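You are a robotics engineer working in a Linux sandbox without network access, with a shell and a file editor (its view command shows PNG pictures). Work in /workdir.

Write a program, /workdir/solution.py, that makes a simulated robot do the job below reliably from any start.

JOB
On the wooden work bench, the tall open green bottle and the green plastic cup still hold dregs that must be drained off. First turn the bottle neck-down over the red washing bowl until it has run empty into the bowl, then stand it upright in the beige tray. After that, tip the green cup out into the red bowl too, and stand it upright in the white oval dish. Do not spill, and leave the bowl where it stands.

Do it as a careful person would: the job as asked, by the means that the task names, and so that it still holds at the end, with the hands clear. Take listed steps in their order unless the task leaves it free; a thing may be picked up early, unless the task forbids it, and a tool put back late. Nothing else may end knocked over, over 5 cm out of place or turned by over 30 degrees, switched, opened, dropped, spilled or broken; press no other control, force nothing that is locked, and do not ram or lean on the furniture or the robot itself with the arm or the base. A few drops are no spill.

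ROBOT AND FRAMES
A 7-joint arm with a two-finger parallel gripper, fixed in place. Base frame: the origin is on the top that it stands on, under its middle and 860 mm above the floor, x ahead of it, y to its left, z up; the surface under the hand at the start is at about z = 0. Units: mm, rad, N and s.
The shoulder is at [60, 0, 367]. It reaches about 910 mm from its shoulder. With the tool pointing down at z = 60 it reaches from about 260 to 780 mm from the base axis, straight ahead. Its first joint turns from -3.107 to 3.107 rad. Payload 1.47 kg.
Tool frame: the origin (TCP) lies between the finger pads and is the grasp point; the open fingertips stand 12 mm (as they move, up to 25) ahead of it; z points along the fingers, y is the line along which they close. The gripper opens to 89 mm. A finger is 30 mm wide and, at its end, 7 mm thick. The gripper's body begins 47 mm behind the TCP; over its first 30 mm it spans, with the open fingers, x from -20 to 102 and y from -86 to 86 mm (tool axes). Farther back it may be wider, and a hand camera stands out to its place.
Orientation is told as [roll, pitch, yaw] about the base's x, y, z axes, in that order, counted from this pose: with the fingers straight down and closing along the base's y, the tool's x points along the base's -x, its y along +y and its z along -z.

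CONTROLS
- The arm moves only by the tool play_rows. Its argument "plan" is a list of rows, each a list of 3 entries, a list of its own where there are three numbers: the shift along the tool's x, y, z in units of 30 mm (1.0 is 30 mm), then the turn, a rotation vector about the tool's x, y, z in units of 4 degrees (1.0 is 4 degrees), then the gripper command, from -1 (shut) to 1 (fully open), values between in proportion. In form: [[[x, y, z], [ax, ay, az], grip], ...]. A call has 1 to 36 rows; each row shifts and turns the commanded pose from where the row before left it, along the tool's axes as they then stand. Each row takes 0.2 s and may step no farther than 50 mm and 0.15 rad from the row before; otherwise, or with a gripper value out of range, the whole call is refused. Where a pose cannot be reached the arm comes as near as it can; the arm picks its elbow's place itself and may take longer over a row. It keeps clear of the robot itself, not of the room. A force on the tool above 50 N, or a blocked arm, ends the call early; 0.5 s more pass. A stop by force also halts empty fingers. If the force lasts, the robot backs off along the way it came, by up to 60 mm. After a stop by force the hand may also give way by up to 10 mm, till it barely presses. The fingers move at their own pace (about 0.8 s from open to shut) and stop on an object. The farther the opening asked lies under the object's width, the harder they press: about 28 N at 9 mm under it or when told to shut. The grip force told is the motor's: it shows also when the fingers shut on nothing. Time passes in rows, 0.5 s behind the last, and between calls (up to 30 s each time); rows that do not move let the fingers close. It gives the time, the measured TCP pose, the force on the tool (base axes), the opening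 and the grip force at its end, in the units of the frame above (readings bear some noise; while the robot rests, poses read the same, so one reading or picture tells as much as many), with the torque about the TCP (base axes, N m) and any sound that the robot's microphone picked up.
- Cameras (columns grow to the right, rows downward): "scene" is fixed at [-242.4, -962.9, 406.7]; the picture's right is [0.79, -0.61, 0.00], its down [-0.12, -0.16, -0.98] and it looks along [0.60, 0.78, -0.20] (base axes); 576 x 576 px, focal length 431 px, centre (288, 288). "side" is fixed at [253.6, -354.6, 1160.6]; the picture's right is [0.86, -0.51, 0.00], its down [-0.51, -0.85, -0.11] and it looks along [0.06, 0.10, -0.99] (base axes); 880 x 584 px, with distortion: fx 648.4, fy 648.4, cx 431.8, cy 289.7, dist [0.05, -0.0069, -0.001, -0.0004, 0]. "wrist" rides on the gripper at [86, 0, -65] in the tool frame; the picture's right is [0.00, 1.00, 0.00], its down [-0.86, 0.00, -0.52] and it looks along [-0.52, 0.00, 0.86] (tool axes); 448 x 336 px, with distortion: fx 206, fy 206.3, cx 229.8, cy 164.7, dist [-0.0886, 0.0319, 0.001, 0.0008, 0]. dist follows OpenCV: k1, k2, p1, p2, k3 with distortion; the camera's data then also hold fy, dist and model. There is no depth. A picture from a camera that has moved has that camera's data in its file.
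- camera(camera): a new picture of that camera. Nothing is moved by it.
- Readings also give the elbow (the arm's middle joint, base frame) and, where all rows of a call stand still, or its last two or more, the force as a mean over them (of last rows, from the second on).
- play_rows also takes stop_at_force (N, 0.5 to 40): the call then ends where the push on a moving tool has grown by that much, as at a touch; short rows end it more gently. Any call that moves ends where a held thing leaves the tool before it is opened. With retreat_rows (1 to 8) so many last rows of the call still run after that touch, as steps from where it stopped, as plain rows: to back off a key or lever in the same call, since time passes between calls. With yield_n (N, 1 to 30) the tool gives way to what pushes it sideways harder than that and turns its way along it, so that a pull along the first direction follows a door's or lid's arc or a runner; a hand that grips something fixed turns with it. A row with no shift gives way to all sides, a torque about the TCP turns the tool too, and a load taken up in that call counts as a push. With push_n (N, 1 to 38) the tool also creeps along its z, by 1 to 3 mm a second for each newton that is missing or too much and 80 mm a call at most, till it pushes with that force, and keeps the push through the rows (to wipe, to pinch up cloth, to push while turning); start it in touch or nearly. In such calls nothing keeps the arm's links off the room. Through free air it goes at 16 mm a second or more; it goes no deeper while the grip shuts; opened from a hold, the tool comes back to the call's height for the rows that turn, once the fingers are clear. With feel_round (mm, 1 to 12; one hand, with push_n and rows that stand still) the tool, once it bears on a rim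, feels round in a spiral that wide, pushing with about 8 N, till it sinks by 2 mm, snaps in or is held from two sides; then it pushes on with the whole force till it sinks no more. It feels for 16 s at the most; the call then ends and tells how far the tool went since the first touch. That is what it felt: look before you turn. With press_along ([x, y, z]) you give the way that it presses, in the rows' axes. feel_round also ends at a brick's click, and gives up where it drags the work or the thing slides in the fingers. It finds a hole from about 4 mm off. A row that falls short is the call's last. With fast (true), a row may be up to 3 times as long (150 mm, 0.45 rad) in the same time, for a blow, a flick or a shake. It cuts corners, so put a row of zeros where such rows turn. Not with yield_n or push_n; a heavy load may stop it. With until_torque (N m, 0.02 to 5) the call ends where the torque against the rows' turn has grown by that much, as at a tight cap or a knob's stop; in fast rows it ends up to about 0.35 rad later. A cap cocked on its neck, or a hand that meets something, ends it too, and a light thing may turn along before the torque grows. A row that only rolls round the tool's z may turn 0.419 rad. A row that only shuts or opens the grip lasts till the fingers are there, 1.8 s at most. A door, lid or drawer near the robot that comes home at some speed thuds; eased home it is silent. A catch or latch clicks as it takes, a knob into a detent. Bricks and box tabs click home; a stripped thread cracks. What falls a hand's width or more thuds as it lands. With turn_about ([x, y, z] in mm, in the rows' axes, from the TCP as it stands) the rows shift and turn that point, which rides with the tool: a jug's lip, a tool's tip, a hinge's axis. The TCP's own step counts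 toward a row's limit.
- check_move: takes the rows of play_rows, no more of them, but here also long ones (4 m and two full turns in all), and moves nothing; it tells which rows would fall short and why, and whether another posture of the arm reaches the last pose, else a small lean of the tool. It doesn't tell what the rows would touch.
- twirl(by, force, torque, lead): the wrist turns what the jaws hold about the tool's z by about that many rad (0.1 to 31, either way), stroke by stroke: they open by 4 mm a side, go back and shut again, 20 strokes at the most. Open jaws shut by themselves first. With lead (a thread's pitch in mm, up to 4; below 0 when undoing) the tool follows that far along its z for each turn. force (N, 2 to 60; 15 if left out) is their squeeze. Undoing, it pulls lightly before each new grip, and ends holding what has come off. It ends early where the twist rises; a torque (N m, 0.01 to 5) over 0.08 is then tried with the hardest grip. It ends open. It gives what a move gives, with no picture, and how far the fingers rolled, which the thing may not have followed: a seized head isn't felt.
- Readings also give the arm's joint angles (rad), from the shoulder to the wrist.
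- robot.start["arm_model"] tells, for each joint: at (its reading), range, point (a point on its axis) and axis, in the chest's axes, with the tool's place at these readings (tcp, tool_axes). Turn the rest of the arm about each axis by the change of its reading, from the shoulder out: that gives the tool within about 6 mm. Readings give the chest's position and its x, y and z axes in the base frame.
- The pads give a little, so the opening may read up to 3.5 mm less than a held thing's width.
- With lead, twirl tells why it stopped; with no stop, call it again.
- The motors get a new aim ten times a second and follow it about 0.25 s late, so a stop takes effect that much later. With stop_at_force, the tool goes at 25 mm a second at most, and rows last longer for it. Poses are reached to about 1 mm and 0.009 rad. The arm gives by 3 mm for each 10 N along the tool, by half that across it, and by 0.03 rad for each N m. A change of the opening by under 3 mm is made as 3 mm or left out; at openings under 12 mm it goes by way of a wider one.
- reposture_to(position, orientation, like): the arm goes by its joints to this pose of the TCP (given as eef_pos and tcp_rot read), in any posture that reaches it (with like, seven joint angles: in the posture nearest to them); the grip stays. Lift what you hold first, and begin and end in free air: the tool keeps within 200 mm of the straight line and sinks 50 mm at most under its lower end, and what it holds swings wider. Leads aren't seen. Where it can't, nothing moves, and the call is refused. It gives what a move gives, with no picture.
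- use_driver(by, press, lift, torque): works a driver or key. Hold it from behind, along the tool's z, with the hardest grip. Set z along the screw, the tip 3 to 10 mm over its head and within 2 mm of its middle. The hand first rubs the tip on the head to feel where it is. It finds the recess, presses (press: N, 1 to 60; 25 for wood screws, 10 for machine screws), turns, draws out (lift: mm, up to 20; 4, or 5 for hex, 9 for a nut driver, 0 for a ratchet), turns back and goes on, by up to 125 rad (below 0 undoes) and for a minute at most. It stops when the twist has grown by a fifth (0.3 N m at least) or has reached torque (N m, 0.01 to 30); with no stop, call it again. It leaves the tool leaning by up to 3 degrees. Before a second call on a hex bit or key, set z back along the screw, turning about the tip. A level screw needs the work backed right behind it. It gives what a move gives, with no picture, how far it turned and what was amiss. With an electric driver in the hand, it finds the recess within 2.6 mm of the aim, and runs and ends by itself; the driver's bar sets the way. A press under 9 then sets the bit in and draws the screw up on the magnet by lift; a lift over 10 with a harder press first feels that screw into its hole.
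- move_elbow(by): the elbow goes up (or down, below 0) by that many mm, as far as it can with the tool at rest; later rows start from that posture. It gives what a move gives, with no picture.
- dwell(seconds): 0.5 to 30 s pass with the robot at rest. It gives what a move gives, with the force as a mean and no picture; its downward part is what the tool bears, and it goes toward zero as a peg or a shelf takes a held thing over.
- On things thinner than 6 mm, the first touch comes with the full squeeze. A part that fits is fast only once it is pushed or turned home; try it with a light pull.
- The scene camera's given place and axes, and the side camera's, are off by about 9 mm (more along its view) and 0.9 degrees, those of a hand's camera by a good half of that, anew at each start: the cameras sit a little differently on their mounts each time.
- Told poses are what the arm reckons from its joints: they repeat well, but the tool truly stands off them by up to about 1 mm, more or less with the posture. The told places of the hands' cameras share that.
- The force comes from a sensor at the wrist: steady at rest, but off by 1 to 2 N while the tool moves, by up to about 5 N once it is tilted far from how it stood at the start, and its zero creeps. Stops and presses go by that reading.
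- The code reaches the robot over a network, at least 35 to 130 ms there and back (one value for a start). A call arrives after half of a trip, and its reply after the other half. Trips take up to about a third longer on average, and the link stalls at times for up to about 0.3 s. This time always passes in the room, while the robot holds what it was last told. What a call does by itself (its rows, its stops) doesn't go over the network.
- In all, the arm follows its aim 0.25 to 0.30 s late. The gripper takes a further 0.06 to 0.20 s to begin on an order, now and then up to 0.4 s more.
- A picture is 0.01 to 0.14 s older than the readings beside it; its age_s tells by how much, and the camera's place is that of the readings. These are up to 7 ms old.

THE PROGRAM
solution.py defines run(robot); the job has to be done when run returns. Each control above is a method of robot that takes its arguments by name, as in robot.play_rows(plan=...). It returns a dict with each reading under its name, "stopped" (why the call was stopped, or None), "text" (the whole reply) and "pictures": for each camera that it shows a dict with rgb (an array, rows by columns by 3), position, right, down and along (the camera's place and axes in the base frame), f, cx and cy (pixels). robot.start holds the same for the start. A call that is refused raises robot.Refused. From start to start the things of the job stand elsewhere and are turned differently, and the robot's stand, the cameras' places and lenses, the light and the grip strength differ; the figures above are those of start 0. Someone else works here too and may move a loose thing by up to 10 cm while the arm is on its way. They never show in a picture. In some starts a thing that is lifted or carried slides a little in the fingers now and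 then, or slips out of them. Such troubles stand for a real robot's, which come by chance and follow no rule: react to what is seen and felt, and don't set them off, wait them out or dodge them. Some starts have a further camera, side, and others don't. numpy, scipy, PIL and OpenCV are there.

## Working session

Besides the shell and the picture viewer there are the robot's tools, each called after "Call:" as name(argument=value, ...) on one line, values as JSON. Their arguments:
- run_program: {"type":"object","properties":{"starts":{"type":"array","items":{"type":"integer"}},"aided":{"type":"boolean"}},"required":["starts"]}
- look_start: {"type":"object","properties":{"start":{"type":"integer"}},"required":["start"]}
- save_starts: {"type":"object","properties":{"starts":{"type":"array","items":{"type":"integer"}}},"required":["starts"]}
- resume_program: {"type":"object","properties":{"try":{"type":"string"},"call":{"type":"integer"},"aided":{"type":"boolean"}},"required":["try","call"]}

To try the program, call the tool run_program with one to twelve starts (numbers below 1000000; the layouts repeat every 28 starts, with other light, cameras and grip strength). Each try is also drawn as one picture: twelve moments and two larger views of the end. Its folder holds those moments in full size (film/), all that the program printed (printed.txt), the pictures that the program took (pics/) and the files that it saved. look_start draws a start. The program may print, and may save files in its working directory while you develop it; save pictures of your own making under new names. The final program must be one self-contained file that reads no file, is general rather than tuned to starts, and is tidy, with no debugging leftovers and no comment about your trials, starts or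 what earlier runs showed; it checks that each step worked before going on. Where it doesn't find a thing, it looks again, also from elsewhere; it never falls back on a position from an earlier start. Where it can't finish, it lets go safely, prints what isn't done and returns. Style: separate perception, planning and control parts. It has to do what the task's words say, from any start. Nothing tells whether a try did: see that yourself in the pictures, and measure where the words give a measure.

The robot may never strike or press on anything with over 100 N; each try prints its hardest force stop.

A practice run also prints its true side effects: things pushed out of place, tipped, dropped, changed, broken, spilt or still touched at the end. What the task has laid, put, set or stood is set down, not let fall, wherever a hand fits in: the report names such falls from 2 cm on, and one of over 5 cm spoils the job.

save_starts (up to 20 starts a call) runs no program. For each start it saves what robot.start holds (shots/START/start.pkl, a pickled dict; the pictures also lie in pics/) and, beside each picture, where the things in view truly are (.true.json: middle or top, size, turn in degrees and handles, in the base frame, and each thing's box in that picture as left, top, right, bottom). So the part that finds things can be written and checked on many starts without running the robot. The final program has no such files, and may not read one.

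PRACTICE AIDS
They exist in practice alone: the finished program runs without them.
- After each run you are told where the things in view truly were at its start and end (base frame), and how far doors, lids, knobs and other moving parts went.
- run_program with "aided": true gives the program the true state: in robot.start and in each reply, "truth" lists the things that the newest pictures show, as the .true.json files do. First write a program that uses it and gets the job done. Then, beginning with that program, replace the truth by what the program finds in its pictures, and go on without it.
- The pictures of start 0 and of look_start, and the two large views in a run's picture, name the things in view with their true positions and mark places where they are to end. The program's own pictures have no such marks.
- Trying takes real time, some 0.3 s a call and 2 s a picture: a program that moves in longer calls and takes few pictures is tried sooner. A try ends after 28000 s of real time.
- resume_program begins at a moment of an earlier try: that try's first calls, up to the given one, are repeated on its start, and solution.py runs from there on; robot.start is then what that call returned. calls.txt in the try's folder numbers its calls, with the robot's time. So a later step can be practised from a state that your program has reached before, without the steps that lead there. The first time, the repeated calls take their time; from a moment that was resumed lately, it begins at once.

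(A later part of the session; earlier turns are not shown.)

View /tmp/ends031.png

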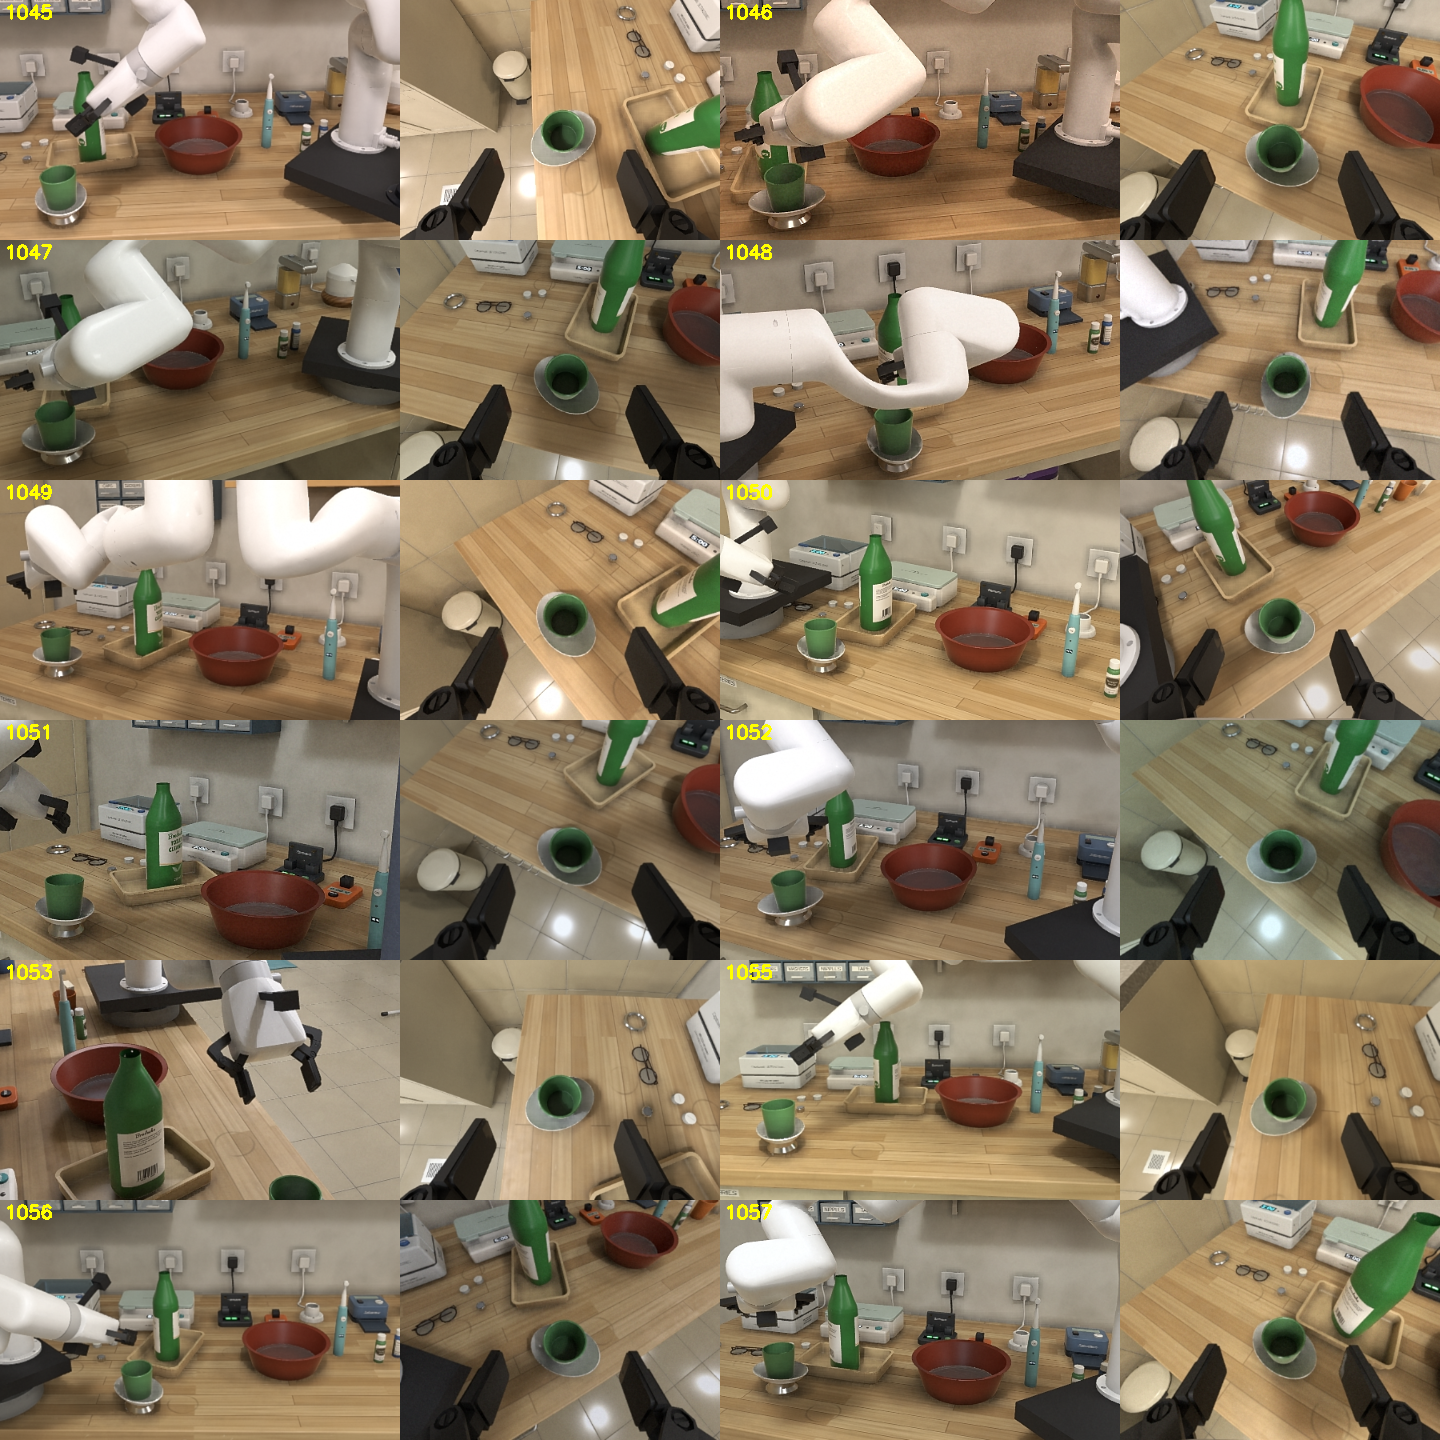

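Call:
run_program(starts=[1054])

```text
start 1054: the simulator could not run this start; take another
```

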